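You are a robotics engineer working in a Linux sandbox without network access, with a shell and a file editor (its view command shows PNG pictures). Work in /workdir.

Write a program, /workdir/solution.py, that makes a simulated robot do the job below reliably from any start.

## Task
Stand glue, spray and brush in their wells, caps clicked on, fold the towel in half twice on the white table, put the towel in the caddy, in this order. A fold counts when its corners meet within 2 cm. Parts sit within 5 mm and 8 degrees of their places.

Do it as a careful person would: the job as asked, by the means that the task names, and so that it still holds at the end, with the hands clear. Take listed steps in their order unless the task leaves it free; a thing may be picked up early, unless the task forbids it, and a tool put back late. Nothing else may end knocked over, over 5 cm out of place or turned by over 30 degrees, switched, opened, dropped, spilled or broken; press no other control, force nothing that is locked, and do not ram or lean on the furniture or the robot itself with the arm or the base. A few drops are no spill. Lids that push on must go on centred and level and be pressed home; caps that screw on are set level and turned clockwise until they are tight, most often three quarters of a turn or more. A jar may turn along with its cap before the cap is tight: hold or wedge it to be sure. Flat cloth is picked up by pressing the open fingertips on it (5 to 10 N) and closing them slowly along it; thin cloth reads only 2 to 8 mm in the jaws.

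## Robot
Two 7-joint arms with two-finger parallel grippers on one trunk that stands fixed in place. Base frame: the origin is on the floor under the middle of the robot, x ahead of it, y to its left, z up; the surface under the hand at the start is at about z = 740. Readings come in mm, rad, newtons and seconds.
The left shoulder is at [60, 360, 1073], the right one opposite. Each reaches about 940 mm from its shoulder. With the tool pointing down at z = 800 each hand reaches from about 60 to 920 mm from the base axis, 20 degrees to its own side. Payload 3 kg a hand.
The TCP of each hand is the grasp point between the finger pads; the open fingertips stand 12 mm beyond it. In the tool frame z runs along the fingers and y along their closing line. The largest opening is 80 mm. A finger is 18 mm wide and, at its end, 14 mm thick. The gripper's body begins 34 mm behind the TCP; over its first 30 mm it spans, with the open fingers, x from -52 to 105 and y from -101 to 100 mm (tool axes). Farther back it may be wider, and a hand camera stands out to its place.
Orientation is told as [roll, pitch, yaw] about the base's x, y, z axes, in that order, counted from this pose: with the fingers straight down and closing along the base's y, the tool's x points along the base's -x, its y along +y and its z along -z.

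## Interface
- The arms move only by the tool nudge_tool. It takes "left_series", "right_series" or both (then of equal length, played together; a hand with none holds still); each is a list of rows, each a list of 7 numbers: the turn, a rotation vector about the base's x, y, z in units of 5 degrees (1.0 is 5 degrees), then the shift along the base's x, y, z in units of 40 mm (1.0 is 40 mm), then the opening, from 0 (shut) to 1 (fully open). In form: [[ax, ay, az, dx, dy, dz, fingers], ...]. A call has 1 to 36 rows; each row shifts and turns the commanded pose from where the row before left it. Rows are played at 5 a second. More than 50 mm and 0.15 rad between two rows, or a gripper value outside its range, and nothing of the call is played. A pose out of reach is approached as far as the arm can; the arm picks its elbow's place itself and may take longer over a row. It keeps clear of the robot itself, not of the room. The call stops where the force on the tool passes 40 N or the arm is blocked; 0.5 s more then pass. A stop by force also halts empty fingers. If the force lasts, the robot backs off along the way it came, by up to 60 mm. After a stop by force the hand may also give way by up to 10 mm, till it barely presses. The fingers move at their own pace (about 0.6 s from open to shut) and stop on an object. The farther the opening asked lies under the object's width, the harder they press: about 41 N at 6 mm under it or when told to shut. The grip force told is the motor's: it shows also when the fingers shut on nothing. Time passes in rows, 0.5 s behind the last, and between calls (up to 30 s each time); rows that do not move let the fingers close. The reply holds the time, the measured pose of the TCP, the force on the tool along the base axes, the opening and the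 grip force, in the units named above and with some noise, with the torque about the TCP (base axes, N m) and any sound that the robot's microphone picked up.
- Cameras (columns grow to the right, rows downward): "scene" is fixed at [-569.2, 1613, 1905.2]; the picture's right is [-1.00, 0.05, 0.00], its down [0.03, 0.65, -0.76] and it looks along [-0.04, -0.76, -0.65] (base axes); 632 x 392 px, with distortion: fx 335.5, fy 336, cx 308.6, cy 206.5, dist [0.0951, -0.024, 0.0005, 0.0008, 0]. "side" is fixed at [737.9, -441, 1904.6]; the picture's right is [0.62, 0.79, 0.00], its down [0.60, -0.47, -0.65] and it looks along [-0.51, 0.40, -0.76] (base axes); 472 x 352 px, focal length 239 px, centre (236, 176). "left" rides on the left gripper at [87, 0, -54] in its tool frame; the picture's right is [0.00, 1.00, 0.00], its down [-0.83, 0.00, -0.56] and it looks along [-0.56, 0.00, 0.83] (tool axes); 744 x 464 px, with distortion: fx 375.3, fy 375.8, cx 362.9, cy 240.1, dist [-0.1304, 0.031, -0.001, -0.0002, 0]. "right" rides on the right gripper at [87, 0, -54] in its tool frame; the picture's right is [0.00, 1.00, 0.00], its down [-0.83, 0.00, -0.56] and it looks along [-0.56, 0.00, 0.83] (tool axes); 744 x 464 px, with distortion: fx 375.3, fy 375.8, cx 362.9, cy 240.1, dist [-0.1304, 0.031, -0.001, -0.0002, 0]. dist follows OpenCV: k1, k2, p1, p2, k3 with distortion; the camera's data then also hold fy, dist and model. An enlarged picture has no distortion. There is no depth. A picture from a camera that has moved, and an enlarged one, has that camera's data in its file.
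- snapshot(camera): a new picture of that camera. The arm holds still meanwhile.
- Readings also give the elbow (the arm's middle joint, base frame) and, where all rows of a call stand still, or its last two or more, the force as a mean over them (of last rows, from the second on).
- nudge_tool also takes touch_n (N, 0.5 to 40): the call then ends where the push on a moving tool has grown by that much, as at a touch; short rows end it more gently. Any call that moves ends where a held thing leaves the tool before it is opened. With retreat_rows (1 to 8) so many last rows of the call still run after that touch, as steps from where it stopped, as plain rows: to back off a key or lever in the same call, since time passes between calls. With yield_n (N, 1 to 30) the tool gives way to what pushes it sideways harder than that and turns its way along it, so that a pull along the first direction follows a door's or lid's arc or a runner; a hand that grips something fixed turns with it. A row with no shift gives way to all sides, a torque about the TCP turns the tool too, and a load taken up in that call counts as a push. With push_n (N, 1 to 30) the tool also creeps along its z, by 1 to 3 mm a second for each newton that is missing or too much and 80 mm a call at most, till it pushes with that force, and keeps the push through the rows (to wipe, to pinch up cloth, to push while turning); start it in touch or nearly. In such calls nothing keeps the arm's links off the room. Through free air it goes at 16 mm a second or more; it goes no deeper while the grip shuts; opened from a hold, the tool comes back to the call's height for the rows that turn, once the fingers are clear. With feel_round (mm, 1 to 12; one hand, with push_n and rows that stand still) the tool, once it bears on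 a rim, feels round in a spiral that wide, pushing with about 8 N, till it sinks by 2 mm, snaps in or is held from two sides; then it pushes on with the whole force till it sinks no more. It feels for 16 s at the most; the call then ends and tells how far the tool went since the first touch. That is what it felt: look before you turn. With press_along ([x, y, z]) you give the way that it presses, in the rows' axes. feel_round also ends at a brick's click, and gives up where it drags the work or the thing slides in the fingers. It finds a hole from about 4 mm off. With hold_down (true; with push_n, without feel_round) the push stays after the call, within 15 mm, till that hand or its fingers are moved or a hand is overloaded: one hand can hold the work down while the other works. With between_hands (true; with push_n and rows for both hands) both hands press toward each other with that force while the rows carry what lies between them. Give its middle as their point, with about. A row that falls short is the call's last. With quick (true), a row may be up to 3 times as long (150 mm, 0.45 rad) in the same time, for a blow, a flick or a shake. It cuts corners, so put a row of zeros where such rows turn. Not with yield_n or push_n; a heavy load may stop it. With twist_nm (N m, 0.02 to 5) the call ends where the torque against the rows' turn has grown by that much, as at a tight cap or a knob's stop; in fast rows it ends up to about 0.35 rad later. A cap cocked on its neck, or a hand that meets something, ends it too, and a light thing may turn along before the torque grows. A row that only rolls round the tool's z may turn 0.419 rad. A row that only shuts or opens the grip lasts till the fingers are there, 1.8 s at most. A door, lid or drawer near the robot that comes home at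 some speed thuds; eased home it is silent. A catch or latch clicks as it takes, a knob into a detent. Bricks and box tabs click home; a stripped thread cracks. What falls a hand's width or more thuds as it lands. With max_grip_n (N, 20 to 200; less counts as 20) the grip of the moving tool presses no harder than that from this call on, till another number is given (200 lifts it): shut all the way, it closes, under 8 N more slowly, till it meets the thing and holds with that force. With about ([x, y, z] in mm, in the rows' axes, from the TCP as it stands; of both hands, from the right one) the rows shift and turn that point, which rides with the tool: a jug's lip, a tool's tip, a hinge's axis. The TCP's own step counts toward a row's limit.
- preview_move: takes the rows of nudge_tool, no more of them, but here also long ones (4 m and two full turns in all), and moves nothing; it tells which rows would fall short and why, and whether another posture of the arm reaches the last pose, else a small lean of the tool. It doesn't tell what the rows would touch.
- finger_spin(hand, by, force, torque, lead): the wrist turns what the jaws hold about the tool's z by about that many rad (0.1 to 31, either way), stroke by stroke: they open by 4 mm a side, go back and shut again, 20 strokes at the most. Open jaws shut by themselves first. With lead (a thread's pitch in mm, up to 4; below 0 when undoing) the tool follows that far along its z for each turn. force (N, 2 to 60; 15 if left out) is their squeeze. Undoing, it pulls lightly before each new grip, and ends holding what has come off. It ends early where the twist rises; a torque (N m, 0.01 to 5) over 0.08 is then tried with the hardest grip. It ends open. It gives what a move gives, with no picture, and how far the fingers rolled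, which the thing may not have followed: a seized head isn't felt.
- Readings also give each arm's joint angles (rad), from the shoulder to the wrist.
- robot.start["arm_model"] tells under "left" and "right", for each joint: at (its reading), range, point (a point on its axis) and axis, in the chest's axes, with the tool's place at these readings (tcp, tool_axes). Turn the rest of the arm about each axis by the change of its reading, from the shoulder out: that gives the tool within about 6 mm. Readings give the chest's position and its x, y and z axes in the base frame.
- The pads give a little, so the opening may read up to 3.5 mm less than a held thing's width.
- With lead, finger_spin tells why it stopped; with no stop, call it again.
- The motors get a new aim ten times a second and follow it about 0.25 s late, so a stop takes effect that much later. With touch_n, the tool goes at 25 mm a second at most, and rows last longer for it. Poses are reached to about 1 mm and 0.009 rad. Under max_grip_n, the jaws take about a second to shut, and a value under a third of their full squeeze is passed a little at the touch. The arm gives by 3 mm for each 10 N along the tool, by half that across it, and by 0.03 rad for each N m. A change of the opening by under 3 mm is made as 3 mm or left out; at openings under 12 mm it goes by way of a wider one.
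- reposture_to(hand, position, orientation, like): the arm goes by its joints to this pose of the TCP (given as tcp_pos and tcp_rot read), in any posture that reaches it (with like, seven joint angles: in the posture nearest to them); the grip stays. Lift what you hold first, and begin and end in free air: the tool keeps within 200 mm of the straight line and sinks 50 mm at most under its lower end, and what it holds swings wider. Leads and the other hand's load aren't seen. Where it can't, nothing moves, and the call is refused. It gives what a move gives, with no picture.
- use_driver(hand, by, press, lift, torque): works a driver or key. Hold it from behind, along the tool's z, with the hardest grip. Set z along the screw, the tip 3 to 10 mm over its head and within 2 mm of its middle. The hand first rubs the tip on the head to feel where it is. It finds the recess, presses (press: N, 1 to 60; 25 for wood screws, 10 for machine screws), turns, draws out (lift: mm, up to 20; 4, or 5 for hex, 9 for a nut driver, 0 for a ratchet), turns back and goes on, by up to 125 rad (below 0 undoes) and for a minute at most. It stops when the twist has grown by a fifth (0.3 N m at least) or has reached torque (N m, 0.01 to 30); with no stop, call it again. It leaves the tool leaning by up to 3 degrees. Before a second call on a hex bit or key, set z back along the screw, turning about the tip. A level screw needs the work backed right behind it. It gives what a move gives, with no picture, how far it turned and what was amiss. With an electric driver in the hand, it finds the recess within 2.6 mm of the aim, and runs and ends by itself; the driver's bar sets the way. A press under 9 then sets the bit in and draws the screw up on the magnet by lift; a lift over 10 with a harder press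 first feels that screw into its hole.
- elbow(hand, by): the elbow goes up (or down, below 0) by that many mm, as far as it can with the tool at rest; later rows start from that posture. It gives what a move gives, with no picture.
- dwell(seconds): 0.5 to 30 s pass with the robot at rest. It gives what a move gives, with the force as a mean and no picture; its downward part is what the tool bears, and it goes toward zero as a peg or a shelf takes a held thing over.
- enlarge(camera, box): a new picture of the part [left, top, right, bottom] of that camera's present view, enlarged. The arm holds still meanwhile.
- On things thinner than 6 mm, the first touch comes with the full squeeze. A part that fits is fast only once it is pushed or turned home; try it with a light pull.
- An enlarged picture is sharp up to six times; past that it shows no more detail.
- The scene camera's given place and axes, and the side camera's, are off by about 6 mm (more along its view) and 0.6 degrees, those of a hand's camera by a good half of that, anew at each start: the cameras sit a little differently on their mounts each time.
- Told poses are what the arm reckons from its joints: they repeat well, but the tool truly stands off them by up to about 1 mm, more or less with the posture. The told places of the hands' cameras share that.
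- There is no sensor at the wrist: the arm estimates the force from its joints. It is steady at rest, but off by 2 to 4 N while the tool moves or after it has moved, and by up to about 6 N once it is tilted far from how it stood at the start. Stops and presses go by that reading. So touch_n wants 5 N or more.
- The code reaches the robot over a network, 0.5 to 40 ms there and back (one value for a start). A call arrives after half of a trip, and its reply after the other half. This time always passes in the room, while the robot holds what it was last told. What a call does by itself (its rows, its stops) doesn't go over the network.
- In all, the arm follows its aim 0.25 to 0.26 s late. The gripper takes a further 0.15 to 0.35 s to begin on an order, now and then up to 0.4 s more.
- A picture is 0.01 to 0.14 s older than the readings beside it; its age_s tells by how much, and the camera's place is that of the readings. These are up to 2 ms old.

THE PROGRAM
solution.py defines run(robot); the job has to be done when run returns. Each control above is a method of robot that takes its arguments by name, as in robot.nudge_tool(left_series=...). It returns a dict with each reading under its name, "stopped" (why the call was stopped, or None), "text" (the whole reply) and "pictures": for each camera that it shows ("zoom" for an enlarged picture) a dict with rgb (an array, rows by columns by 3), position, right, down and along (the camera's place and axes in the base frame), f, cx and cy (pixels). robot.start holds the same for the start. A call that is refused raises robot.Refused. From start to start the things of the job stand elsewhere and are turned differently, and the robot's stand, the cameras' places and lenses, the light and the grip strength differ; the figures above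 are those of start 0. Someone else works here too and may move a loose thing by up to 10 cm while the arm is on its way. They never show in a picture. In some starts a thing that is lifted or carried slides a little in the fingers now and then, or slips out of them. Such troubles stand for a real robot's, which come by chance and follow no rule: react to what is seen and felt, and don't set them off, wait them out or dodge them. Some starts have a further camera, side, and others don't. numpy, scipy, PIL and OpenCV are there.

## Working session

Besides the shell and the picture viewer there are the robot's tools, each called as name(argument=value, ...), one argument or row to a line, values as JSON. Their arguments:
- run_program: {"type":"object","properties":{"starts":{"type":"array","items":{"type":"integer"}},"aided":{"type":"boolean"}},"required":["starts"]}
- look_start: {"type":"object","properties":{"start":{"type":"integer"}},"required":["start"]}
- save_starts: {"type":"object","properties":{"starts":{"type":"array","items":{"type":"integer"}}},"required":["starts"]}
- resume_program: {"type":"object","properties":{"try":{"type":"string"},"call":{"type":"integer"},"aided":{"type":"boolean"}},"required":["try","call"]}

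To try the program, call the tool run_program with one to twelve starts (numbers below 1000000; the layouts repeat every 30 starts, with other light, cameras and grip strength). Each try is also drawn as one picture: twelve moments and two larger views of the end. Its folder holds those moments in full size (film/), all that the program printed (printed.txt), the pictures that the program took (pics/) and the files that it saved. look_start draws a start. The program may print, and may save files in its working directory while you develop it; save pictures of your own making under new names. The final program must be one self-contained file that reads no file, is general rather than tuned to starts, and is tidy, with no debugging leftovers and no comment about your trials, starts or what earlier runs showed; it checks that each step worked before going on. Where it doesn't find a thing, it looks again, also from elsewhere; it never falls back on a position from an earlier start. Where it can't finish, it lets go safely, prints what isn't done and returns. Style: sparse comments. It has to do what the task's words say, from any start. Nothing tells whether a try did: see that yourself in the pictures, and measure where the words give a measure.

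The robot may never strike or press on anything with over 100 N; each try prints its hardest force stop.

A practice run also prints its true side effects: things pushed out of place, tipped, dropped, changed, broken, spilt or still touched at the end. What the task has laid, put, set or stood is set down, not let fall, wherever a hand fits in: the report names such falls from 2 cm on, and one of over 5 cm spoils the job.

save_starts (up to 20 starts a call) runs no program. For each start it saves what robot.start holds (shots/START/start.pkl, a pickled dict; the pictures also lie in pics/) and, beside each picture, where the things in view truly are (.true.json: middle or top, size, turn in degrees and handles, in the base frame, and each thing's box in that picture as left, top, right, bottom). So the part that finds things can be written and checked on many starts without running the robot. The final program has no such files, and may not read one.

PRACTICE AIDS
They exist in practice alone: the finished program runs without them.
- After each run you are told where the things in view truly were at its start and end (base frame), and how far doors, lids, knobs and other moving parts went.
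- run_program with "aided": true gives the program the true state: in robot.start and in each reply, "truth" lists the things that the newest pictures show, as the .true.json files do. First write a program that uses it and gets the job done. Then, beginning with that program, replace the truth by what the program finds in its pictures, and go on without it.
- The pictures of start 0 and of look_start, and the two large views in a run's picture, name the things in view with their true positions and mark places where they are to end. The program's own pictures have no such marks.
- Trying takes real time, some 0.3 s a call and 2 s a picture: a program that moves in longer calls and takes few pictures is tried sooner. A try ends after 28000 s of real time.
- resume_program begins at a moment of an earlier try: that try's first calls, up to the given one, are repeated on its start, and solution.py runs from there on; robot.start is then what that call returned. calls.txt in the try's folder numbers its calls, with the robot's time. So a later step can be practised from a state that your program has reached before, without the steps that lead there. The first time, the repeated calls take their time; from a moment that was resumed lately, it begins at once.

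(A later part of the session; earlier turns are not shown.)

```bash
cd /workdir; cat src/e_stow.py
```

```text
# ---------------------------------------------------------------- glue, spray, brush and caps

GRIP_HEIGHT = {"glue": 55.0, "spray": 66.0, "brush": 62.0, "glue cap": 21.0, "spray cap": 26.0}


def grasp(thing, axes, shallow, lower):
    """The hand's pose for a grip on the thing with these axes."""
    along = GRIP_HEIGHT[thing.name] - lower
    p = thing.place((0, 0, along if thing.lean() < 135 else thing.height - along))
    if 45 < thing.lean() < 135:
        tips = hand_points(0)[hand_points(0)[:, 2] > -11]
        shallow += max(0, 2 - thing.radius - (tips @ axes[2]).min())
    return p + shallow * axes[:, 2] / axes[2, 2], axes


def easy_yaw(h, p):
    return heading(p - shoulder(h)) - 20 * SIDE[h]


def strain(h, p, axes):
    """How awkward a pose is for the wrist."""
    yaw, tilt, _ = angles(h, p, axes)
    if tilt < 40:
        return abs(yaw - easy_yaw(h, p)) / 60
    aside = abs(wrap(yaw - heading(p - shoulder(h))))
    return abs(aside - 70) / 30 + 10 * (aside > 125)


class Stower:
    def __init__(self, bench):
        self.bench, self.rig, self.hand = bench, bench.rig, "left"
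        self.pressed, self.hold = set(), None

    @property
    def held(self):
        thing, pose = self.hold
        return thing.carried(pose, self.pose())

    @held.setter
    def held(self, thing):
        self.hold = thing, self.pose()

    def pose(self):
        return self.rig.pose(self.hand)

    def use(self, h):
        if h != self.hand:
            self.rig.park(self.hand)
            self.hand = h

    # ------------------------------------------------------------ looking

    def survey(self, attempt=0):
        """Finds the caddy again, checks what is stowed and finds what is loose."""
        bench = self.bench
        self.use("left")
        views = bench.measure_caddy(self.hand, 330 + 40 * min(attempt, 3), -40 * (attempt % 3))
        blank = [np.zeros_like(view.open) for view in views]
        for name in WELLS:
            yaws = range(0, 180, 15) if name == "brush" else [0]
            options = {(): 0.15 if name in bench.done else 0.48,
                       (name,): max(agreement(stowed(name, bench.caddy, False, yaw), views, blank) for yaw in yaws)}
            if name in SHOULDERS:
                options[name, name + " cap"] = agreement(stowed(name, bench.caddy, True), views, blank)
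            log('  stowed?', name, np.round(list(options.values()), 2))  #D
            bench.done = bench.done - {name, name + " cap"} | set(max(options, key=options.get))
        self.pressed &= bench.done
        bench.loose = {}
        for name in ORDER:
            if name not in bench.done:
                self.find(name, views)

    def find(self, name, views):
        thing = find_thing(name, views, self.bench.caddy, self.bench.things(name))
        if thing:
            self.bench.loose[name] = thing
        log('  found', name, thing and (thing.centre().round(1), round(thing.lean()), round(heading(thing.axes[:, 2]))))  #D

    def search(self, name):
        """Looks round the caddy for a thing that isn't in it, and again from nearer where it has fallen over."""
        bench = self.bench
        for radius, way in itertools.product((170, 380), (0, 90, 180, 270)):
            if name not in bench.loose:
                p = bench.caddy.place(at(vec(0, 30, 0) + radius * toward(way), TABLE))
                self.find(name, bench.vantages(self.hand, np.clip(p, (330, -400, 0), (760, 700, TABLE)), [(0, 15, 420)]))
        if name not in bench.loose:
            raise Failed(f"the {name} was not found")
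        thing = bench.loose[name]
        if name != "brush" and thing.lean() > 10 or abs(bench.caddy.local(thing.centre())[:2]).max() > 80:
            yaw = wrap(heading(thing.axes[:, 2]) + 40, 180) - 40 if thing.lean() > 10 else 0
            self.find(name, bench.vantages(self.hand, thing.centre(), [(yaw, -8, 250), (yaw - 90 * np.sign(yaw + 40), 0, 250)]))
        return bench.loose[name]

    # ------------------------------------------------------------ planning

    def goal(self, name):
        """Where the thing's foot ends, and how far above that it first meets something."""
        if name in WELLS:
            return self.bench.caddy.well(name), BLOCK - FLOOR
        bottle = self.bench.standing()[name.split()[0]]
        return bottle.place((0, 0, SHOULDERS[bottle.name])), bottle.height - SHOULDERS[bottle.name]

    def grips(self, thing, h):
        """Poses in which the fingers get round the thing, each with a cost."""
        lean, top = thing.lean(), heading(thing.axes[:, 2])
        if abs(lean - 90) > 78:
            wishes = [(0, easy_yaw(h, thing.p) + a, -15 * (lean > 90)) for a in range(-105, 106, 15)]
        else:
            wishes = [(0.3 * abs(tilt + min(lean, 15)), top + 180, tilt) for tilt in (-15, -8, -2, 12)]
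            wishes += [(2, top, tilt) for tilt in (0, 15, 30)]
        things = self.bench.things(thing.name)
        holds = [(0, 0), (4, 0), (10, 0)] if abs(lean - 90) > 45 else [(0, 0), (3, 0)] + [(0, 14), (0, 35)] * (thing.name in WELLS)
        for (cost, yaw, tilt), (shallow, lower) in itertools.product(wishes, holds):
            pick = grasp(thing, tool(yaw, tilt), shallow, lower)
            rooms = [self.bench.room(pick, 2 * thing.radius + 18, things, margin) for margin in (2, 9)]
            if rooms[0] > 1 and within_reach(h, at(pick[0], 850), pick[1]):
                yield cost + shallow + lower / 4 + 2 * (rooms[1] < 1) + strain(h, *pick), pick

    def options(self, thing, h, lean, centres):
        """Grips, each with a pose of the hand that has the thing at one of the places with that lean; the best first."""
        found = []
        for (cost, pick), centre in itertools.product(self.grips(thing, h), centres):
            axis = -pick[1][:, 1] if thing.lean() > 168 else np.cross(thing.axes[:, 2], UP)
            spin = turn(axis, thing.lean() - lean) if thing.lean() > 12 or lean == 0 else turn(pick[1][:, 1], lean)
            for a in range(0, 360, 15):
                whole = turn(UP, a) @ spin
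                place = (centre + whole @ (pick[0] - thing.centre()), whole @ pick[1])
                if place[1][2, 0] > -0.4 and place[1][2, 2] < -0.02 and strain(h, *place) < 3:
                    swing = abs(angles(h, *place)[0] - angles(h, *pick)[0]) / (60 if thing.lean() < 12 else 200)
                    found.append((cost + strain(h, *place) + swing, pick, place))
        things = [other for other in self.bench.things(thing.name) if lean or other.name != thing.name.split()[0]]
        for strict in (True, False):
            for _, pick, place in sorted(found, key=lambda option: option[0])[:400]:
                rooms = [self.bench.room(place, 2 * thing.radius + 18, things, margin) for margin in (3, 9)]
                if (rooms[1] > 5) == strict and rooms[0] > 2:
                    yield pick, place

    def direct(self, thing, h):
        if thing.lean() < 135:
            for pick, place in self.options(thing, h, 0, [self.goal(thing.name)[0] + thing.height / 2 * UP]):
                yield pick, place, [self.hover(thing.carried(pick, place), place)]

    def indirect(self, thing, h):
        """Ways to lay it down in the open so that it can be taken to its place from there."""
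        bench = self.bench
        lean = 112 if thing.lean() > 135 else 90 if thing.lean() > 45 else 0
        height = thing.height / 2 if lean == 0 else thing.radius + 0.2 * (lean - 90)
        centres = [bench.caddy.place((x, y, FLOOR + height)) for x, y in ((0, -10), (-40, -40), (40, -40), (-40, 30), (40, 30))]
        for pick, place in itertools.islice(self.options(thing, h, lean, centres), 150):
            laid = thing.carried(pick, place)
            then = resting(thing.name, bench.caddy, (*laid.centre()[:2], heading(laid.axes[:, 2]))[:3 if lean else 2])
            if bench.headroom(laid.skin() + 3 * UP, bench.things(thing.name), 10) > 0 and any(
                    cost < 3 and pose[1][:, 0] @ then.axes[:, 2] > -0.5 for cost, pose in self.grips(then, h)):
                yield pick, place, [(place[0] + 30 * UP, place[1])]

    def plan(self, thing, ways):
        """The first of the ways that an arm can go, or None."""
        rig = self.rig
        for h in HANDS:
            for pick, place, before in itertools.islice(ways(thing, h), 24):
                self.use(h)
                if rig.reaches(h, rig.route(h, rig.aim[h], pick, 910) + rig.route(h, pick, *before, 880) + [place]):
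                    log('  plan', ways.__name__, h, angles(h, *pick).round(), angles(h, *place).round())  #D
                    return pick, place
        return None

    def skin(self, thing, pose):
        return np.vstack([pose[0] + hand_points(2 * thing.radius) @ pose[1].T, thing.skin()])

    def hover(self, thing, pose):
        """From the hand's pose on a thing, a pose in which the camera sees both the thing and its place."""
        foot, entry = self.goal(thing.name)
        p, axes = pose[0] - thing.p + foot + (entry + 26) * UP, pose[1]
        if axes[2, 2] < -0.7:
            return p, axes
        things = self.bench.things(thing.name)
        return max(((p + d * axes[:, 1] - 65 * at(axes[:, 2], 0), axes) for d in (-55, 55)),
                   key=lambda aside: self.bench.headroom(self.skin(thing.carried(pose, aside), aside), things, 15))

    # ------------------------------------------------------------ handling

    def take(self, thing, pick):
        """Looks once more from just above, and grips."""
        rig, h, name = self.rig, self.hand, thing.name
        rise = thing.discs()[:, 2].max() + TIP + 22 - pick[0][2]
        rig.travel(h, pick[0] + max(rise, 50) * UP, pick[1], 2 * thing.radius + 18)
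        view = rig.look(h)
        hidden = covered(view, [other for other in self.bench.things(name) if other.height > thing.height or other.lean() < 45])
        seen = thing.refined(view, np.diag([3, 3, 0, 0, 0, 0.05 * (45 < thing.lean() < 135)]), thing.centre(), hidden)
        log('  pre', name, (seen.p - thing.p).round(1), round(agreement(seen, [view], [hidden]), 2)); cmp(rig, seen); show(view, [seen], None, 'pre')  #D
        if agreement(seen, [view], [hidden]) < 0.4:
            raise Failed(f"the {name} is no longer where it was seen")
        spin = seen.axes @ thing.axes.T
        p, axes = seen.p + spin @ (pick[0] - thing.p), spin @ pick[1]
        rig.move(h, at(p, seen.discs()[:, 2].max() + TIP + 6), axes, speed=80)
        if rig.move(h, p + rig.aim[h][0] - rig.pos(h), touch_n=8) and rig.pos(h)[2] > p[2] + 3:
            raise Failed(f"the fingers met something beside the {name}")
        rig.grip(h, 0)
        self.held = seen
        if not self.holds():
            rig.grip(h, max(2 * thing.radius + 18, rig.width(h) + 8))
            raise Failed(f"the fingers missed the {name}")
        view = rig.look(h)
        self.held = self.by_foot(seen.refined(view, self.play_in_hand(3, 0.03, 0.008), self.pose()[0]), view)
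        cmp(rig, self.held); show(view, [self.held], None, 'held')  #D

    def holds(self):
        return self.hold is not None and -4 < self.rig.width(self.hand) - 2 * self.held.radius < (2.5, 7)[self.held.name == "brush"]

    def play_in_hand(self, level, upward, swing):
        """The shifts and turns that are likely for a thing between the pads."""
        axes = self.pose()[1]
        moves = np.zeros((4, 6))
        moves[:3, :3] = 1.5 * axes[:, 1], level * unit(np.cross(axes[:, 1], UP)), upward * UP
        moves[3, 3:] = swing * axes[:, 1]
        return moves

    def by_foot(self, held, view):
        return held.refined(view, np.c_[held.axes[:, :2].T, np.zeros((2, 3))], held.p, span=(-1, 12))

    def gauge(self, view):
        """Finds out whether the held thing has slid in the fingers."""
        held = self.held
        if not self.holds():
            raise Failed(f"the {held.name} slipped out")
        pivot, blank = self.pose()[0], np.zeros_like(view.open)
        moves = self.play_in_hand(1, 1, math.radians(1))[1:]
        sunk = BLOCK - held.p[2] + 15 if held.name in WELLS else -1

        def score(q):
            return held.moved(q @ moves, pivot).match(view, blank)[0] * (1 - 0.003 * (abs(q[0]) + abs(q[2])))

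        start = max((vec(0, -d, 0) for d in range(0, 26, 2)), key=score)
        now = held.moved(climb(score, start, (2, 2, 4), 2)[0] @ moves, pivot)
        now = now.refined(view, self.play_in_hand(1, 3, 0.03), pivot, span=(sunk, 200))
        log('  gauge', (now.p - held.p).round(1), round(np.degrees(norm(twist(held.axes, now.axes))), 1), round(agreement(held, [view], [blank]), 2), round(agreement(now, [view], [blank]), 2)); cmp(self.rig, held); show(view, [held], self.bench.caddy, 'hover')  #D
        if held.p[2] - now.p[2] > 4 or norm(twist(held.axes, now.axes)) > 0.12:
            log('NOTE slid', (now.p - held.p).round(0), round(np.degrees(norm(twist(held.axes, now.axes))))); cmp(self.rig, now)  #D
            self.held = self.by_foot(now, view) if sunk < 0 else now

    def carry(self, end):
        """Takes the held thing to a pose of the hand, as low as is safe."""
        rig, h, start, held = self.rig, self.hand, self.pose(), self.held
        things = self.bench.things(held.name)
        for height in np.arange(max(start[0][2] + 15, end[0][2]), 960, 10):
            poses = rig.route(h, start, end, height)
            steps = [(a[0] + f * (b[0] - a[0]), spun(f * twist(a[1], b[1])) @ a[1])
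                     for a, b in zip(poses, poses[1:]) for f in np.linspace(0, 1, 7) if a[0][2] == b[0][2]]
            room = min((self.bench.headroom(self.skin(held.carried(start, pose), pose), things, 8) for pose in steps), default=99)
            if room > (20 if height < 875 else 8) and rig.reaches(h, poses):
                return rig.travel(h, *end, height=height, speed=130, spin=0.11)
        raise Failed(f"there is no way to carry the {held.name}")

    def target(self, view):
        """Where the held thing's foot is to end, from a close picture."""
        bench, held = self.bench, self.held
        if held.name in WELLS:
            caddy = bench.caddy.centred(view, held.name, covered(view, [held, *bench.things(held.name)]))
            if caddy is None:
                log('NOTE no well')  #D
                caddy = bench.caddy.refined(view)
            if caddy is None:
                raise Failed("the well is no longer where it was seen")
            bench.caddy = caddy
            return caddy.well(held.name)
        bottle = bench.standing()[held.name.split()[0]]
        hidden = covered(view, [held])
        seen = bottle.refined(view, np.diag([1.5, 1.5, 0, 0, 0, 0]), bottle.p, hidden, span=(55, 200))
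        log('  bottle', (seen.p - bottle.p).round(1), round(agreement(seen, [view], [hidden]), 2))  #D
        if agreement(seen, [view], [hidden]) < 0.3:
            raise Failed(f"the {bottle.name} is no longer where it was seen")
        return seen.place((0, 0, SHOULDERS[bottle.name]))

    def steer(self, foot, gaps):
        """Brings the held thing upright over a place in steps, each making good the arm's lag."""
        rig, h = self.rig, self.hand
        for k, gap in enumerate(gaps):
            (p, axes), held = self.pose(), self.held
            spin = spun(np.cross(held.axes[:, 2], UP))
            wish = foot + gap * UP + spin @ (p - held.p) + at(rig.aim[h][0] - p, 0) * (k > 0)
            if rig.move(h, wish, spin @ (rig.aim[h][1] if k else axes), **({"speed": 70} if norm(wish - p) > 30 else {"touch_n": 9})):
                break
        log('  off', (self.held.p - foot).round(1), round(self.held.lean(), 1)); cmp(rig, self.held, True)  #D

    def lower(self, foot, force):
        self.rig.shift(self.hand, (foot[2] - self.held.p[2] - 0.3 * force) * UP, touch_n=force, speed=20 if force < 10 else 10)
        log('  left', round(self.held.p[2] - foot[2], 1))  #D

    def insert(self):
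        """Feels the held thing into its place; returns whether it went in."""
        rig, h, name = self.rig, self.hand, self.held.name
        view = rig.look(h)
        self.gauge(view)
        foot, entry, clicks = self.target(view), self.goal(name)[1], rig.clicks
        self.steer(foot, (entry + 17, entry + 9, entry + 3))
        self.lower(foot, 9)
        if self.held.p[2] > foot[2] + 4 and rig.clicks == clicks:
            self.gauge(rig.look(h))
        if self.held.p[2] > foot[2] + 6 and rig.clicks == clicks:
            rig.play([{h: (), "rows": 10}], push_n=8, feel_round=5, press_along=[0, 0, -1])
            log('NOTE felt', round(self.held.p[2] - foot[2], 1))  #D
        inside = self.held.p[2] < foot[2] + (18 if name in WELLS else 7) or rig.clicks > clicks
        for force in (14, 22) if inside and name not in WELLS else ():
            if rig.clicks == clicks:
                self.lower(foot, force)
        if rig.clicks > clicks:
            self.pressed.add(name)
        return inside

    def release(self):
        rig, h, held = self.rig, self.hand, self.held
        rig.play([{h: (None, None, 2 * held.radius + 12), "rows": 3, "slow": True}])
        if held.name == "brush" and held.lean() < 45:
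            rig.grip(h, 2 * held.radius + 26)
        self.hold = None
        rig.move(h, at(rig.aim[h][0], 900), speed=100)

    def set_down(self, pose):
        self.carry((pose[0] + 30 * UP, pose[1]))
        self.rig.move(self.hand, pose[0] - 4 * UP, touch_n=7)
        self.release()

    def stow(self, thing, pick, place):
        self.take(thing, pick)
        home = self.pose()
        try:
            for _ in range(3):
                self.carry(self.hover(self.held.carried(self.pose(), place), place))
                if self.insert():
                    self.bench.done.add(thing.name)
                    return self.release()
                self.rig.shift(self.hand, 25 * UP, speed=60)
        finally:
            if self.holds():
                self.set_down(home)

    def touch(self, p, force, then=(0, 0, 0)):
        """Presses the shut fingertips on a point from above, where they have room to go on by a step."""
        rig, h, p = self.rig, self.hand, p + TIP * UP
        things = [thing for thing in self.bench.things() if np.linalg.norm(thing.discs()[:, :2] - p[:2], axis=1).min() > 12]
        for a, tilt in sorted(itertools.product(range(-120, 121, 20), (0, 20, 40)), key=lambda wish: abs(wish[0]) + 9 * wish[1]):
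            axes = tool(easy_yaw(h, p) + a, tilt)
            if all(self.bench.room((q + 8 * UP, axes), 0, things) > 0 for q in (p, p + then)) and rig.reaches(
                    h, rig.route(h, rig.aim[h], (p, axes), 910)):
                rig.travel(h, p + 20 * UP, axes, 0)
                return rig.move(h, p - 12 * UP, touch_n=force, speed=15)
        raise Failed("the fingers can't get there")

    def press_home(self, name):
        bottle = self.bench.standing()[name.split()[0]]
        top, clicks = bottle.place((0, 0, bottle.height)), self.rig.clicks
        self.touch(top, 28)
        if self.pose()[0][2] - TIP < top[2] + 1.5 or self.rig.clicks > clicks:
            self.pressed.add(name)
        log('NOTE pressed', self.rig.clicks - clicks, name in self.pressed)  #D
        self.clear()

    def draw_out(self, thing):
        """Draws a thing that the fingers can't get round away from the caddy's walls."""
        caddy, p = self.bench.caddy, thing.centre()
        way = 40 * unit(caddy.place((0, -20, p[2])) - p) * (1 if caddy.level(p) > TABLE else -1)
        log('NOTE draw out', thing.name)  #D
        self.touch(p + (thing.radius if abs(thing.lean() - 90) < 45 else thing.height / 2) * UP, 6, way)
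        self.rig.shift(self.hand, way, speed=20, push_n=5, press_along=[0, 0, -1])
        self.clear()

    def advance(self, name):
        """One step toward having a thing in its place."""
        if name in self.bench.done:
            return self.press_home(name)
        thing = self.search(name)
        if plan := self.plan(thing, self.direct):
            self.stow(thing, *plan)
        elif plan := self.plan(thing, self.indirect):
            self.take(thing, plan[0])
            self.set_down(plan[1])
        else:
            self.draw_out(thing)

    def clear(self):
        """Sets down whatever the hand still holds, and takes the hand up."""
        rig, h = self.rig, self.hand
        if self.holds():
            rig.move(h, at(rig.aim[h][0], PRESS), touch_n=7)
            rig.grip(h, rig.width(h) + 20)
        self.hold = None
        rig.move(h, at(rig.aim[h][0], max(910, rig.aim[h][0][2])), speed=100)

    def run(self):
        bench, tries, name = self.bench, dict.fromkeys(ORDER, 0), ORDER[0]
        self.rig.park(OTHER[self.hand])
        while True:
            self.survey(tries[name] * (name not in bench.done))
            due = [name for name in ORDER if name not in bench.done or name not in {*WELLS, *self.pressed}]
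            if not due:
                return
            name = min((name for name in due if name in WELLS or name.split()[0] in bench.done), key=lambda name: tries[name] // 5)
            tries[name] += 1
            if tries[name] > 10:
                raise Failed(f"the {name} could not be put in place")
            log('=== ', name)  #D
            try:
                self.advance(name)
            except Failed as trouble:
                log('TROUBLE', trouble); tr(self.rig, name)  #D
                self.clear()
```

```bash
cd /workdir; cat src/f_towel.py
```

```text
# ---------------------------------------------------------------- the towel's outline

WIDTH = 315.0
PRESS = 751.0


class Tip:
    """A point of the outline that juts out, with the two straight stretches that leave it."""

    def __init__(self, border, k):
        self.p, self.arms, self.runs, middles, wobble = border[k], [], [], [], []
        for way in (1, -1):
            side = border[(k + way * np.arange(6, 345)) % len(border)]
            middle = side[:30].mean(0)
            arm = np.linalg.svd(side[:30] - middle)[2][0]
            arm *= np.sign(arm @ (middle - self.p))
            wobble.append(np.std((side[:30] - middle) @ np.cross(arm, UP)))
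            bends = [abs((side[:n] - side[0]) @ np.cross(unit(side[n] - side[0]), UP)).max() > 2.5 + n / 60
                     for n in range(20, len(side), 4)]
            self.runs.append(side[16 + 4 * (bends + [True]).index(True)] - self.p)
            self.arms.append(arm)
            middles.append(middle)
        self.angle = (heading(self.arms[1]) - heading(self.arms[0])) % 360
        along = np.linalg.lstsq(np.c_[self.arms[0], -self.arms[1]], middles[1] - middles[0], rcond=None)[0]
        self.blunt = np.linalg.norm(border - middles[0] - along[0] * self.arms[0], axis=1).min()
        self.wobble = max(wobble)
        self.chance = (0.1 + 0.85 * math.exp(-((self.angle - 90) / 15) ** 2) * math.exp(-(self.wobble / 2.5) ** 2))

    def normal(self, k):
        return np.cross(self.arms[k], UP) * (1 - 2 * k)

    def holds(self):
        """Places to nip it, each with the way out over the edge and its worth."""
        out = -unit(self.arms[0] + self.arms[1])
        along = 18 / math.tan(math.radians(min(self.angle, 100) / 2))
        beside = [(self.p + along * self.arms[k], self.normal(k), 1.0) for k in (0, 1)]
        return beside + [(self.p - 4 * out, out, 0.85)]


class Sheet:
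    """The towel's outline on the table, counter-clockwise in steps of a millimetre."""

    def __init__(self, chart, blob, whole):
        self.whole, self.area = whole, blob.sum() * chart.cell ** 2 / WIDTH ** 2
        self.middle = at(chart.place(np.argwhere(blob).mean(0)[::-1])[0], 0)
        line = ndimage.gaussian_filter1d(np.pad(chart.place(outline(blob)), ((0, 0), (0, 1))), 1.5, axis=0, mode="wrap")
        way = np.r_[0, np.cumsum(np.linalg.norm(np.diff(line, axis=0), axis=1))]
        self.border = np.column_stack([np.interp(np.arange(way[-1]), way, column) for column in line.T])
        ahead, behind = (np.roll(self.border, k, 0) - self.border for k in (-22, 22))
        bend = np.degrees(np.arctan2(behind[:, 1], behind[:, 0]) - np.arctan2(ahead[:, 1], ahead[:, 0])) % 360
        sharpest = (bend == ndimage.minimum_filter1d(bend, 41, mode="wrap")) & (bend < 145)
        self.tips = [Tip(self.border, k) for k in np.flatnonzero(sharpest)]
        self.box = np.pad(cv2.boxPoints(cv2.minAreaRect(self.border[:, :2].astype(np.float32))), ((0, 0), (0, 1))).astype(float)
        self.sides = np.sort([norm(self.box[k] - self.box[1]) for k in (0, 2)])
        self.corners = np.array([self.border[np.argmax(self.border @ (b - self.box.mean(0)))] for b in self.box])

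    def squared(self, corner):
        """Where the straight parts of the two sides that lead to a corner would meet."""
        k = np.linalg.norm(self.border - corner, axis=1).argmin()
        lines = [cv2.fitLine(self.border[(k + way * np.arange(22, 110)) % len(self.border), :2].astype(np.float32),
                             cv2.DIST_L1, 0, 0.01, 0.01)[:, 0] for way in (1, -1)]
        along = np.linalg.lstsq(np.c_[lines[0][:2], -lines[1][:2]], lines[1][2:] - lines[0][2:], rcond=None)[0]
        return at(lines[0][2:] + along[0] * lines[0][:2], 0)

    def ends(self, way):
        """The far and the near corners along a way, each by the hand on whose side it lies."""
        corners = sorted(map(self.squared, self.corners), key=lambda p: -p @ way)
        return [dict(zip(HANDS, sorted(pair, key=lambda p: p @ np.cross(way, UP)))) for pair in (corners[:2], corners[2:])]

    def axis(self, wish):
        """The direction of a side that comes nearest to the wished one."""
        return max((unit(a - b) for a, b in zip(self.box, np.roll(self.box, 1, 0))), key=lambda way: way @ wish)

    def lengthwise(self):
        way = unit(max((self.box[k] - self.box[1] for k in (0, 2)), key=norm))
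        return way if way[1] > 0 else -way

    def blunt(self):
        """How far each corner falls short of the rectangle round the towel."""
        return np.linalg.norm(self.box - self.corners, axis=1)

    def shaped(self, folds, slack=1.0):
        """Whether it has the size of a towel with so many even folds."""
        sides = WIDTH / vec(1 + (folds > 0), 1 + (folds > 1))
        return (abs(self.sides - sides - 1.5).max() < 9 * slack and self.area * 2 ** folds > 1 - 0.07 * slack
                and self.blunt().max() < 45 * slack)


def find_sheet(view, far, z=TABLE + 2):
    chart = Chart(view.eye[:2] - 400, (min(view.eye[0] + 400, far), view.eye[1] + 400), 1.0)
    level = chart.points(z)
    orange = view.sample(255 * (view.tones["orange"] & view.open).astype(np.uint8), level) > 127
    found = blobs(cv2.morphologyEx(orange.astype(np.uint8), cv2.MORPH_CLOSE, np.ones((3, 3))), 6000)
    if not found:
        return None
    unseen = ndimage.binary_dilation(view.sample(view.open.astype(np.uint8), level) == 0, iterations=4)
    return Sheet(chart, ndimage.binary_fill_holes(found[0]), not (unseen & found[0]).any())


# ---------------------------------------------------------------- handling the towel

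def nip_axes(out, side, tilt=0.0, dip=3.0):
    """Fingers closing across an edge that faces `out`, the outer one lower, the camera to the left (1) or right (-1)."""
    return turn(np.cross(UP, out), dip) @ tool(heading(out) - 90 * side, tilt)


def gap(poses, opening=44):
    """The least distance between the two hands."""
    left, right = (p + hand_points(opening) @ axes.T for p, axes in poses.values())
    return cKDTree(left).query(right, distance_upper_bound=60)[0].min()


def abreast(middle, across, span, tilts, turns=(0, 0)):
    """Both hands with their cameras outward; `across` is the heading from the right one to the left one."""
    return {h: (middle + SIDE[h] * toward(across) * span / 2, tool(across - 180 * (h == "left") + turns[k], tilts[k]))
            for k, h in enumerate(HANDS)}


def raised(poses, z, apart=0.0):
    middle = np.mean([p for p, _ in poses.values()], 0)
    return {h: (at(p + apart * unit(p - middle), z), axes) for h, (p, axes) in poses.items()}


class Folder:
    def __init__(self, bench):
        self.bench, self.rig = bench, bench.rig
        self.place = vec(bench.near + 220, -230, 0)
        self.start = max(bench.near + 20, 372)
        self.side = next((y for y in range(70, -150, -5) if self.side_fits(y)), -150)
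        self.laid = False

    # ------------------------------------------------------------ room and reach

    def fits(self, h, p, axes, opening=44):
        if not (within_reach(h, p, axes) and within_reach(h, at(p, 860), axes)):
            return False
        skin = hand_points(opening)
        points = p + skin @ axes.T
        fingers = skin[:, 2] > -12
        return (self.bench.caddy.level(points[fingers], 8).max() == TABLE and points[fingers, 0].min() > self.bench.near + 2
                and self.bench.headroom(points[~fingers], self.bench.things(), 10) > 5)

    def side_fits(self, y):
        """Whether the towel's left side, and the left hand on it, stay clear of the caddy."""
        side = np.linspace((self.start - 20, y, PRESS), (self.start + WIDTH + 40, y, PRESS), 14)
        return self.bench.caddy.level(side, 22).max() == TABLE and all(
            self.bench.room((p + (0, 10, 12), tool(-90)), 44, self.bench.things(), 15) > 5 for p in side)

    def leaning(self, middle, across, span):
        """The least outward lean that keeps the wrists apart and the hands within reach."""
        least = np.clip((250 - span) / 8, 0, 17)
        options = [(-min(least + extra, 20), -least) for extra in (0, 6, 12, 18)]
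        return next((tilts for tilts in options if within_reach("left", *abreast(middle, across, span, tilts)["left"])), options[-1])

    def grips(self, h, holds, yaw, least):
        """Poses for nipping at one of the holds, each with its worth, the best first."""
        found = []
        for (p, out, worth), side in itertools.product(holds, (-1, 1)):
            change = abs(wrap(heading(out) - 90 * side - yaw))
            if change < 100:
                for tilt in (-least, -least - 9, -20):
                    pose = (at(p - 12 * out, PRESS - 0.1 * tilt), nip_axes(out, side, max(tilt, -20), 1))
                    if self.fits(h, *pose):
                        found.append((worth * (1 - (change / 200) ** 2), pose))
                        break
        return sorted(found, key=lambda grip: -grip[0])

    # ------------------------------------------------------------ looking and gripping

    def stand_by(self, h):
        p = vec(430, 280, 1000) if h == "left" else vec(450, -480, 980)
        if norm(self.rig.aim[h][0] - p) > 5:
            self.rig.travel(h, p, tool(-90 * SIDE[h]), FULL, height=930)

    def make_way(self, h):
        self.part()
        self.stand_by(OTHER[h])

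    def look(self, height=500):
        self.make_way("right")
        around = itertools.cycle([(0, 0, 0), (0, -200, 0), (0, 200, 0)])
        for attempt in range(5):
            p = np.clip(self.place, (400, -450, 0), (620, 50, 0))
            view = self.bench.overlook("right", p, min(height + 60 * attempt, 600), 90 - 45 * (attempt % 3))
            sheet = find_sheet(view, self.bench.far)
            self.place = sheet.middle if sheet else vec(self.bench.near + 220, -230, 0) + next(around)
            if sheet and sheet.whole:
                draw_sheet(self.rig, view, sheet)  #D
                return sheet
        raise Failed("the towel was not found")

    def approach(self, poses):
        return self.rig.glide(raised(poses, 890, 25)) + [raised(poses, 815)]

    def go(self, legs, **options):
        stop = self.rig.play(legs, **options)
        if stop:
            raise Failed(f"the hands were stopped: {stop}")

    def press(self, poses, jaw, force=8):
        """Sets the open fingertips on the cloth with about 8 N."""
        rig = self.rig
        self.go(self.approach(poses) + [{h: (p + 14 * UP, None, jaw) for h, (p, _) in poses.items()} | {"speed": 100}])
        lag = {h: np.clip(rig.aim[h][0] - rig.pos(h), -2, 2) for h in poses}
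        free = {h: rig.force(h)[2] for h in poses}
        rig.play([{h: (p + lag[h] + 3.5 * UP,) for h, (p, _) in poses.items()}], speed=30)
        push = {h: rig.force(h)[2] - free[h] for h in poses}
        rig.play([{h: (rig.aim[h][0] + (0.3 * (push[h] - force) if push[h] > 4.5 else -1.1 - 0.3 * force) * UP,) for h in poses}], speed=25)
        X['before'] = {h: round(rig.force(h)[2] - free[h], 1) for h in poses}  #D

    def nip(self, poses, jaw=40, force=8):
        """Pinches the cloth up; returns whether every hand holds it."""
        rig = self.rig
        self.press(poses, jaw, force)
        rig.play([{h: (None, None, 0) for h in poses}], max_grip_n=40)
        rig.play([{h: (rig.aim[h][0] + 3 * UP, None, 0) for h in poses}, {**{h: () for h in poses}, "rows": 2}], max_grip_n=200)
        niplog(rig, poses, X['before'])  #D
        return self.holding(poses)

    def holding(self, hands):
        return all(self.rig.width(h) > 0.8 for h in hands)

    def let_go(self, hands, jaw=30, away=(0, 0, 0)):
        rig = self.rig
        rig.play([{h: (None, None, jaw) for h in hands}])
        rig.play([{h: (rig.aim[h][0] + away,) for h in hands},
                  {h: (at(rig.aim[h][0] + away, max(rig.aim[h][0][2], 795)),) for h in hands}], speed=100)

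    def part(self):
        """Takes the hands up and apart."""
        rig = self.rig
        if max(rig.aim[h][0][2] for h in HANDS) < 880:
            rig.play([{h: (p + (0, -40 * (h == "right"), 0), axes) for h, (p, axes) in raised(rig.aim, 890, 15).items()}])

    # ------------------------------------------------------------ spreading

    def drape(self, poses, length, end):
        """Draws the hanging cloth over the table toward the robot, then away from it, and leaves it there."""
        top = TABLE + length + 25
        x = max(end - length - 110, 280)
        self.rig.play([poses(590, top + 5), poses(590, top + 5) | {"rows": 4}, poses(530, top - 35), poses(450, top - 80),
                       poses(375, top - 150), poses(x + 40, top - 40), poses(x, top + 5)], speed=200)
        path = [(x + 40, top - 30), (x + 130, top - 50), (end - 55, 798), (end - 25, 778), (end, 768)]
        self.rig.play([poses(*point) for point in path], speed=220)
        self.let_go(poses(0, 0), away=(20, 0, 0))
        self.iron(lambda ahead, z: poses(end + 23 + ahead, z))

    def iron(self, poses, back=35):
        """The front fingertip skims the cloth, turns over what is folded back from a crease, and presses it flat."""
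        def tip(ahead, z, speed):
            return {h: (p + 5 * (axes[2, 2] + 1) ** 0.5 * UP, axes, 44) for h, (p, axes) in poses(ahead - 36, z).items()} | {"speed": speed}

        self.rig.play([tip(-back, 795, 150), tip(-back, 762, 100), tip(5 - back, 756.5, 30), tip(-8, 756.5, 40), tip(5, 758, 40),
                       tip(15, 753, 25), tip(15, 753, 25), tip(15, 815, 120)])

    def smooth(self, corner, out, blunt):
        """Strokes out a corner that is turned up."""
        for h in HANDS[::-1]:
            for _, (p, axes) in self.grips(h, [(corner - 22 * out, out, 1)], easy_yaw(h, corner), 0)[:1]:
                mark('smooth', [p])  #D
                self.make_way(h)
                self.go(self.approach({h: (p - 40 * out, axes)}))
                return self.iron(lambda ahead, z: {h: (at(corner + (ahead - 12) * out, z), axes)}, 1.45 * blunt + 3)

    def by_one(self, pose, **nip):
        """Hangs the towel from one place, which leaves a true corner trailing."""
        rig, end, y = self.rig, min(self.start + 440, self.bench.far - 85), self.side - WIDTH / 2
        mark('one', [pose[0]])  #D
        if not self.nip({"right": pose}, **nip):
            self.let_go(["right"])
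            return False
        rig.move("right", at(pose[0], 900))
        rig.play([{"right": pose} for pose in sweep("right", rig.aim["right"], (vec(420, y, 1080), tool(90)))])
        self.drape(lambda x, z: {"right": (vec(x, y, z), tool(90))}, 380, end)
        self.place, self.laid = vec(end - 210, y, 0), True
        return True

    def by_tip(self, sheet):
        for tip in sorted(sheet.tips, key=lambda tip: -tip.chance - norm(tip.p - sheet.middle) / 200):
            for _, pose in self.grips("right", tip.holds(), 50, 0)[:1]:
                return self.by_one(pose)
        raise Failed("no part of the towel can be gripped")

    def unfold(self, sheet):
        """Hangs a folded towel from the open corner of its top layer alone."""
        corner = min(sheet.corners, key=lambda p: p @ vec(2, -1, 0))
        p = at(corner + 42 * unit(sheet.middle - corner), PRESS + 2)
        return any(self.by_one((p, tool(90)), jaw=jaw, force=force) for jaw, force in ((30, 6), (40, 8)))

    def pairs(self, sheet):
        """Pairs of holds with how much nearer to flat the towel is likely to get by them."""
        chance = {tip: tip.chance * (1 if not self.laid or tip.p[0] < sheet.middle[0] else 0.7) for tip in sheet.tips}
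        for a, b in itertools.combinations(sheet.tips, 2):
            span = norm(a.p - b.p)
            joined = any(norm(one.p + run - other.p) < 25 for one, other in ((a, b), (b, a)) for run in one.runs)
            both = chance[a] * chance[b]
            worth = (0.25 * max(chance[a], chance[b]) + 0.05) * min(span / WIDTH, 1)
            worth += both * (0.15 if span > WIDTH + 15 else 1.0 if joined and span > WIDTH - 25 else 0.5)
            yield worth, a.holds(), b.holds()
        for tip, k in itertools.product(sheet.tips, (0, 1)):
            length, along = norm(tip.runs[k]), unit(tip.runs[k])
            if 150 < length < WIDTH + 10:
                out = np.cross(along, UP) * (1 - 2 * k)
                yield 0.75 * chance[tip] * length / WIDTH, tip.holds(), [(tip.p + (length - 15) * along, out, 1.0)]

    def best_pair(self, sheet):
        rig, found = self.rig, []
        for worth, *holds in sorted(self.pairs(sheet), key=lambda pair: -pair[0]):
            holds.sort(key=lambda options: options[0][0] @ vec(0.3, -1, 0))
            line = holds[0][0][0] - holds[1][0][0]
            if norm(line) > 125 and 25 < heading(line) < 178:
                least = np.clip((250 - norm(line)) / 8, 0, 17)
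                grips = [self.grips(h, options, heading(line) - 180 * (h == "left"), least) for h, options in zip(HANDS, holds)]
                both = [(worth * a * b, {"left": left, "right": right}) for (a, left), (b, right) in itertools.product(*grips)]
                found += sorted((pair for pair in both if gap(pair[1]) > 18), key=lambda pair: -pair[0])[:3]
        for worth, poses in sorted(found, key=lambda pair: -pair[0])[:20]:
            if rig.can(self.approach(poses) + [poses] + self.hoist(poses)):
                log('  pair', round(worth, 2))  #D
                return poses
        return None

    def hoist(self, poses):
        """Legs that lift both hands from their holds to side by side over the free part of the table."""
        left, right = (p for p, _ in poses.values())
        across, span = heading(left - right), norm(left - right)
        own = [angles(h, *poses[h]) for h in HANDS]
        middle = vec(430, self.side - max(span, WIDTH) / 2, 1060)
        first = np.r_[(left + right)[:2] / 2, 830, across, span, own[0][1], own[1][1],
                      wrap(own[0][0] - across + 180), wrap(own[1][0] - across)]
        last = np.r_[middle, 90, span, self.leaning(middle, 90, span), 0, 0]
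        return [abreast(q[:3], q[3], q[4], q[5:7], q[7:]) for q in np.linspace(first, last, 4)]

    def by_pair(self, poses):
        """Lifts the towel by two holds, draws it taut between them and lays it down again."""
        rig = self.rig
        mark('two', [p for p, _ in poses.values()])  #D
        if not self.nip(poses):
            return self.let_go(HANDS)
        rig.play(self.hoist(poses), spin=0.12)
        middle, span = (rig.aim["left"][0] + rig.aim["right"][0]) / 2, norm(rig.aim["left"][0] - rig.aim["right"][0])
        last = np.r_[middle, 90, span, self.leaning(middle, 90, span)]
        rig.play([abreast(last[:3], 90, 1.45 * WIDTH, last[5:7])], touch_n=7)
        if not self.holding(HANDS): log('NOTE lost')  #D
        taut = norm(rig.pos("left") - rig.pos("right"))
        log('TAUT', round(span), round(taut), rig.force('left'), rig.force('right'), rig.width('left'), rig.width('right'))  #D
        span = min(taut - 8, self.side - self.bench.right - 125)
        y = min(self.side - 15 - span / 2, max(self.side - WIDTH / 2 - 20, self.bench.right + 125 + span / 2))
        length = math.hypot(300, max(0, 290 - taut)) if taut < 340 else 260
        end = self.start + min(length - 10, 320)
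        tilts = self.leaning(vec(end, y, 762), 90, span)
        rig.play([abreast(last[:3], 90, span, last[5:7])], speed=60)
        self.drape(lambda x, z: abreast(vec(x, y, z), 90, span, tilts), length, end)
        self.place, self.laid = vec(end - 135, y, 0), True

    def spread(self, sheet):
        """Works on the towel until it lies flat and open."""
        stroked = False
        for attempt in range(14):
            flat, blunt = sheet.shaped(0), sheet.blunt()
            if flat and (blunt.max() < 14 or attempt > 9):
                return sheet
            if flat and not stroked:
                for corner, short in zip(sheet.box[blunt >= 14], blunt[blunt >= 14]):
                    self.smooth(corner, unit(corner - sheet.middle), short)
            elif poses := self.best_pair(sheet):
                self.by_pair(poses)
            else:
                self.by_tip(sheet)
            stroked, sheet = flat and not stroked, self.look()
        raise Failed("the towel could not be spread out")
```

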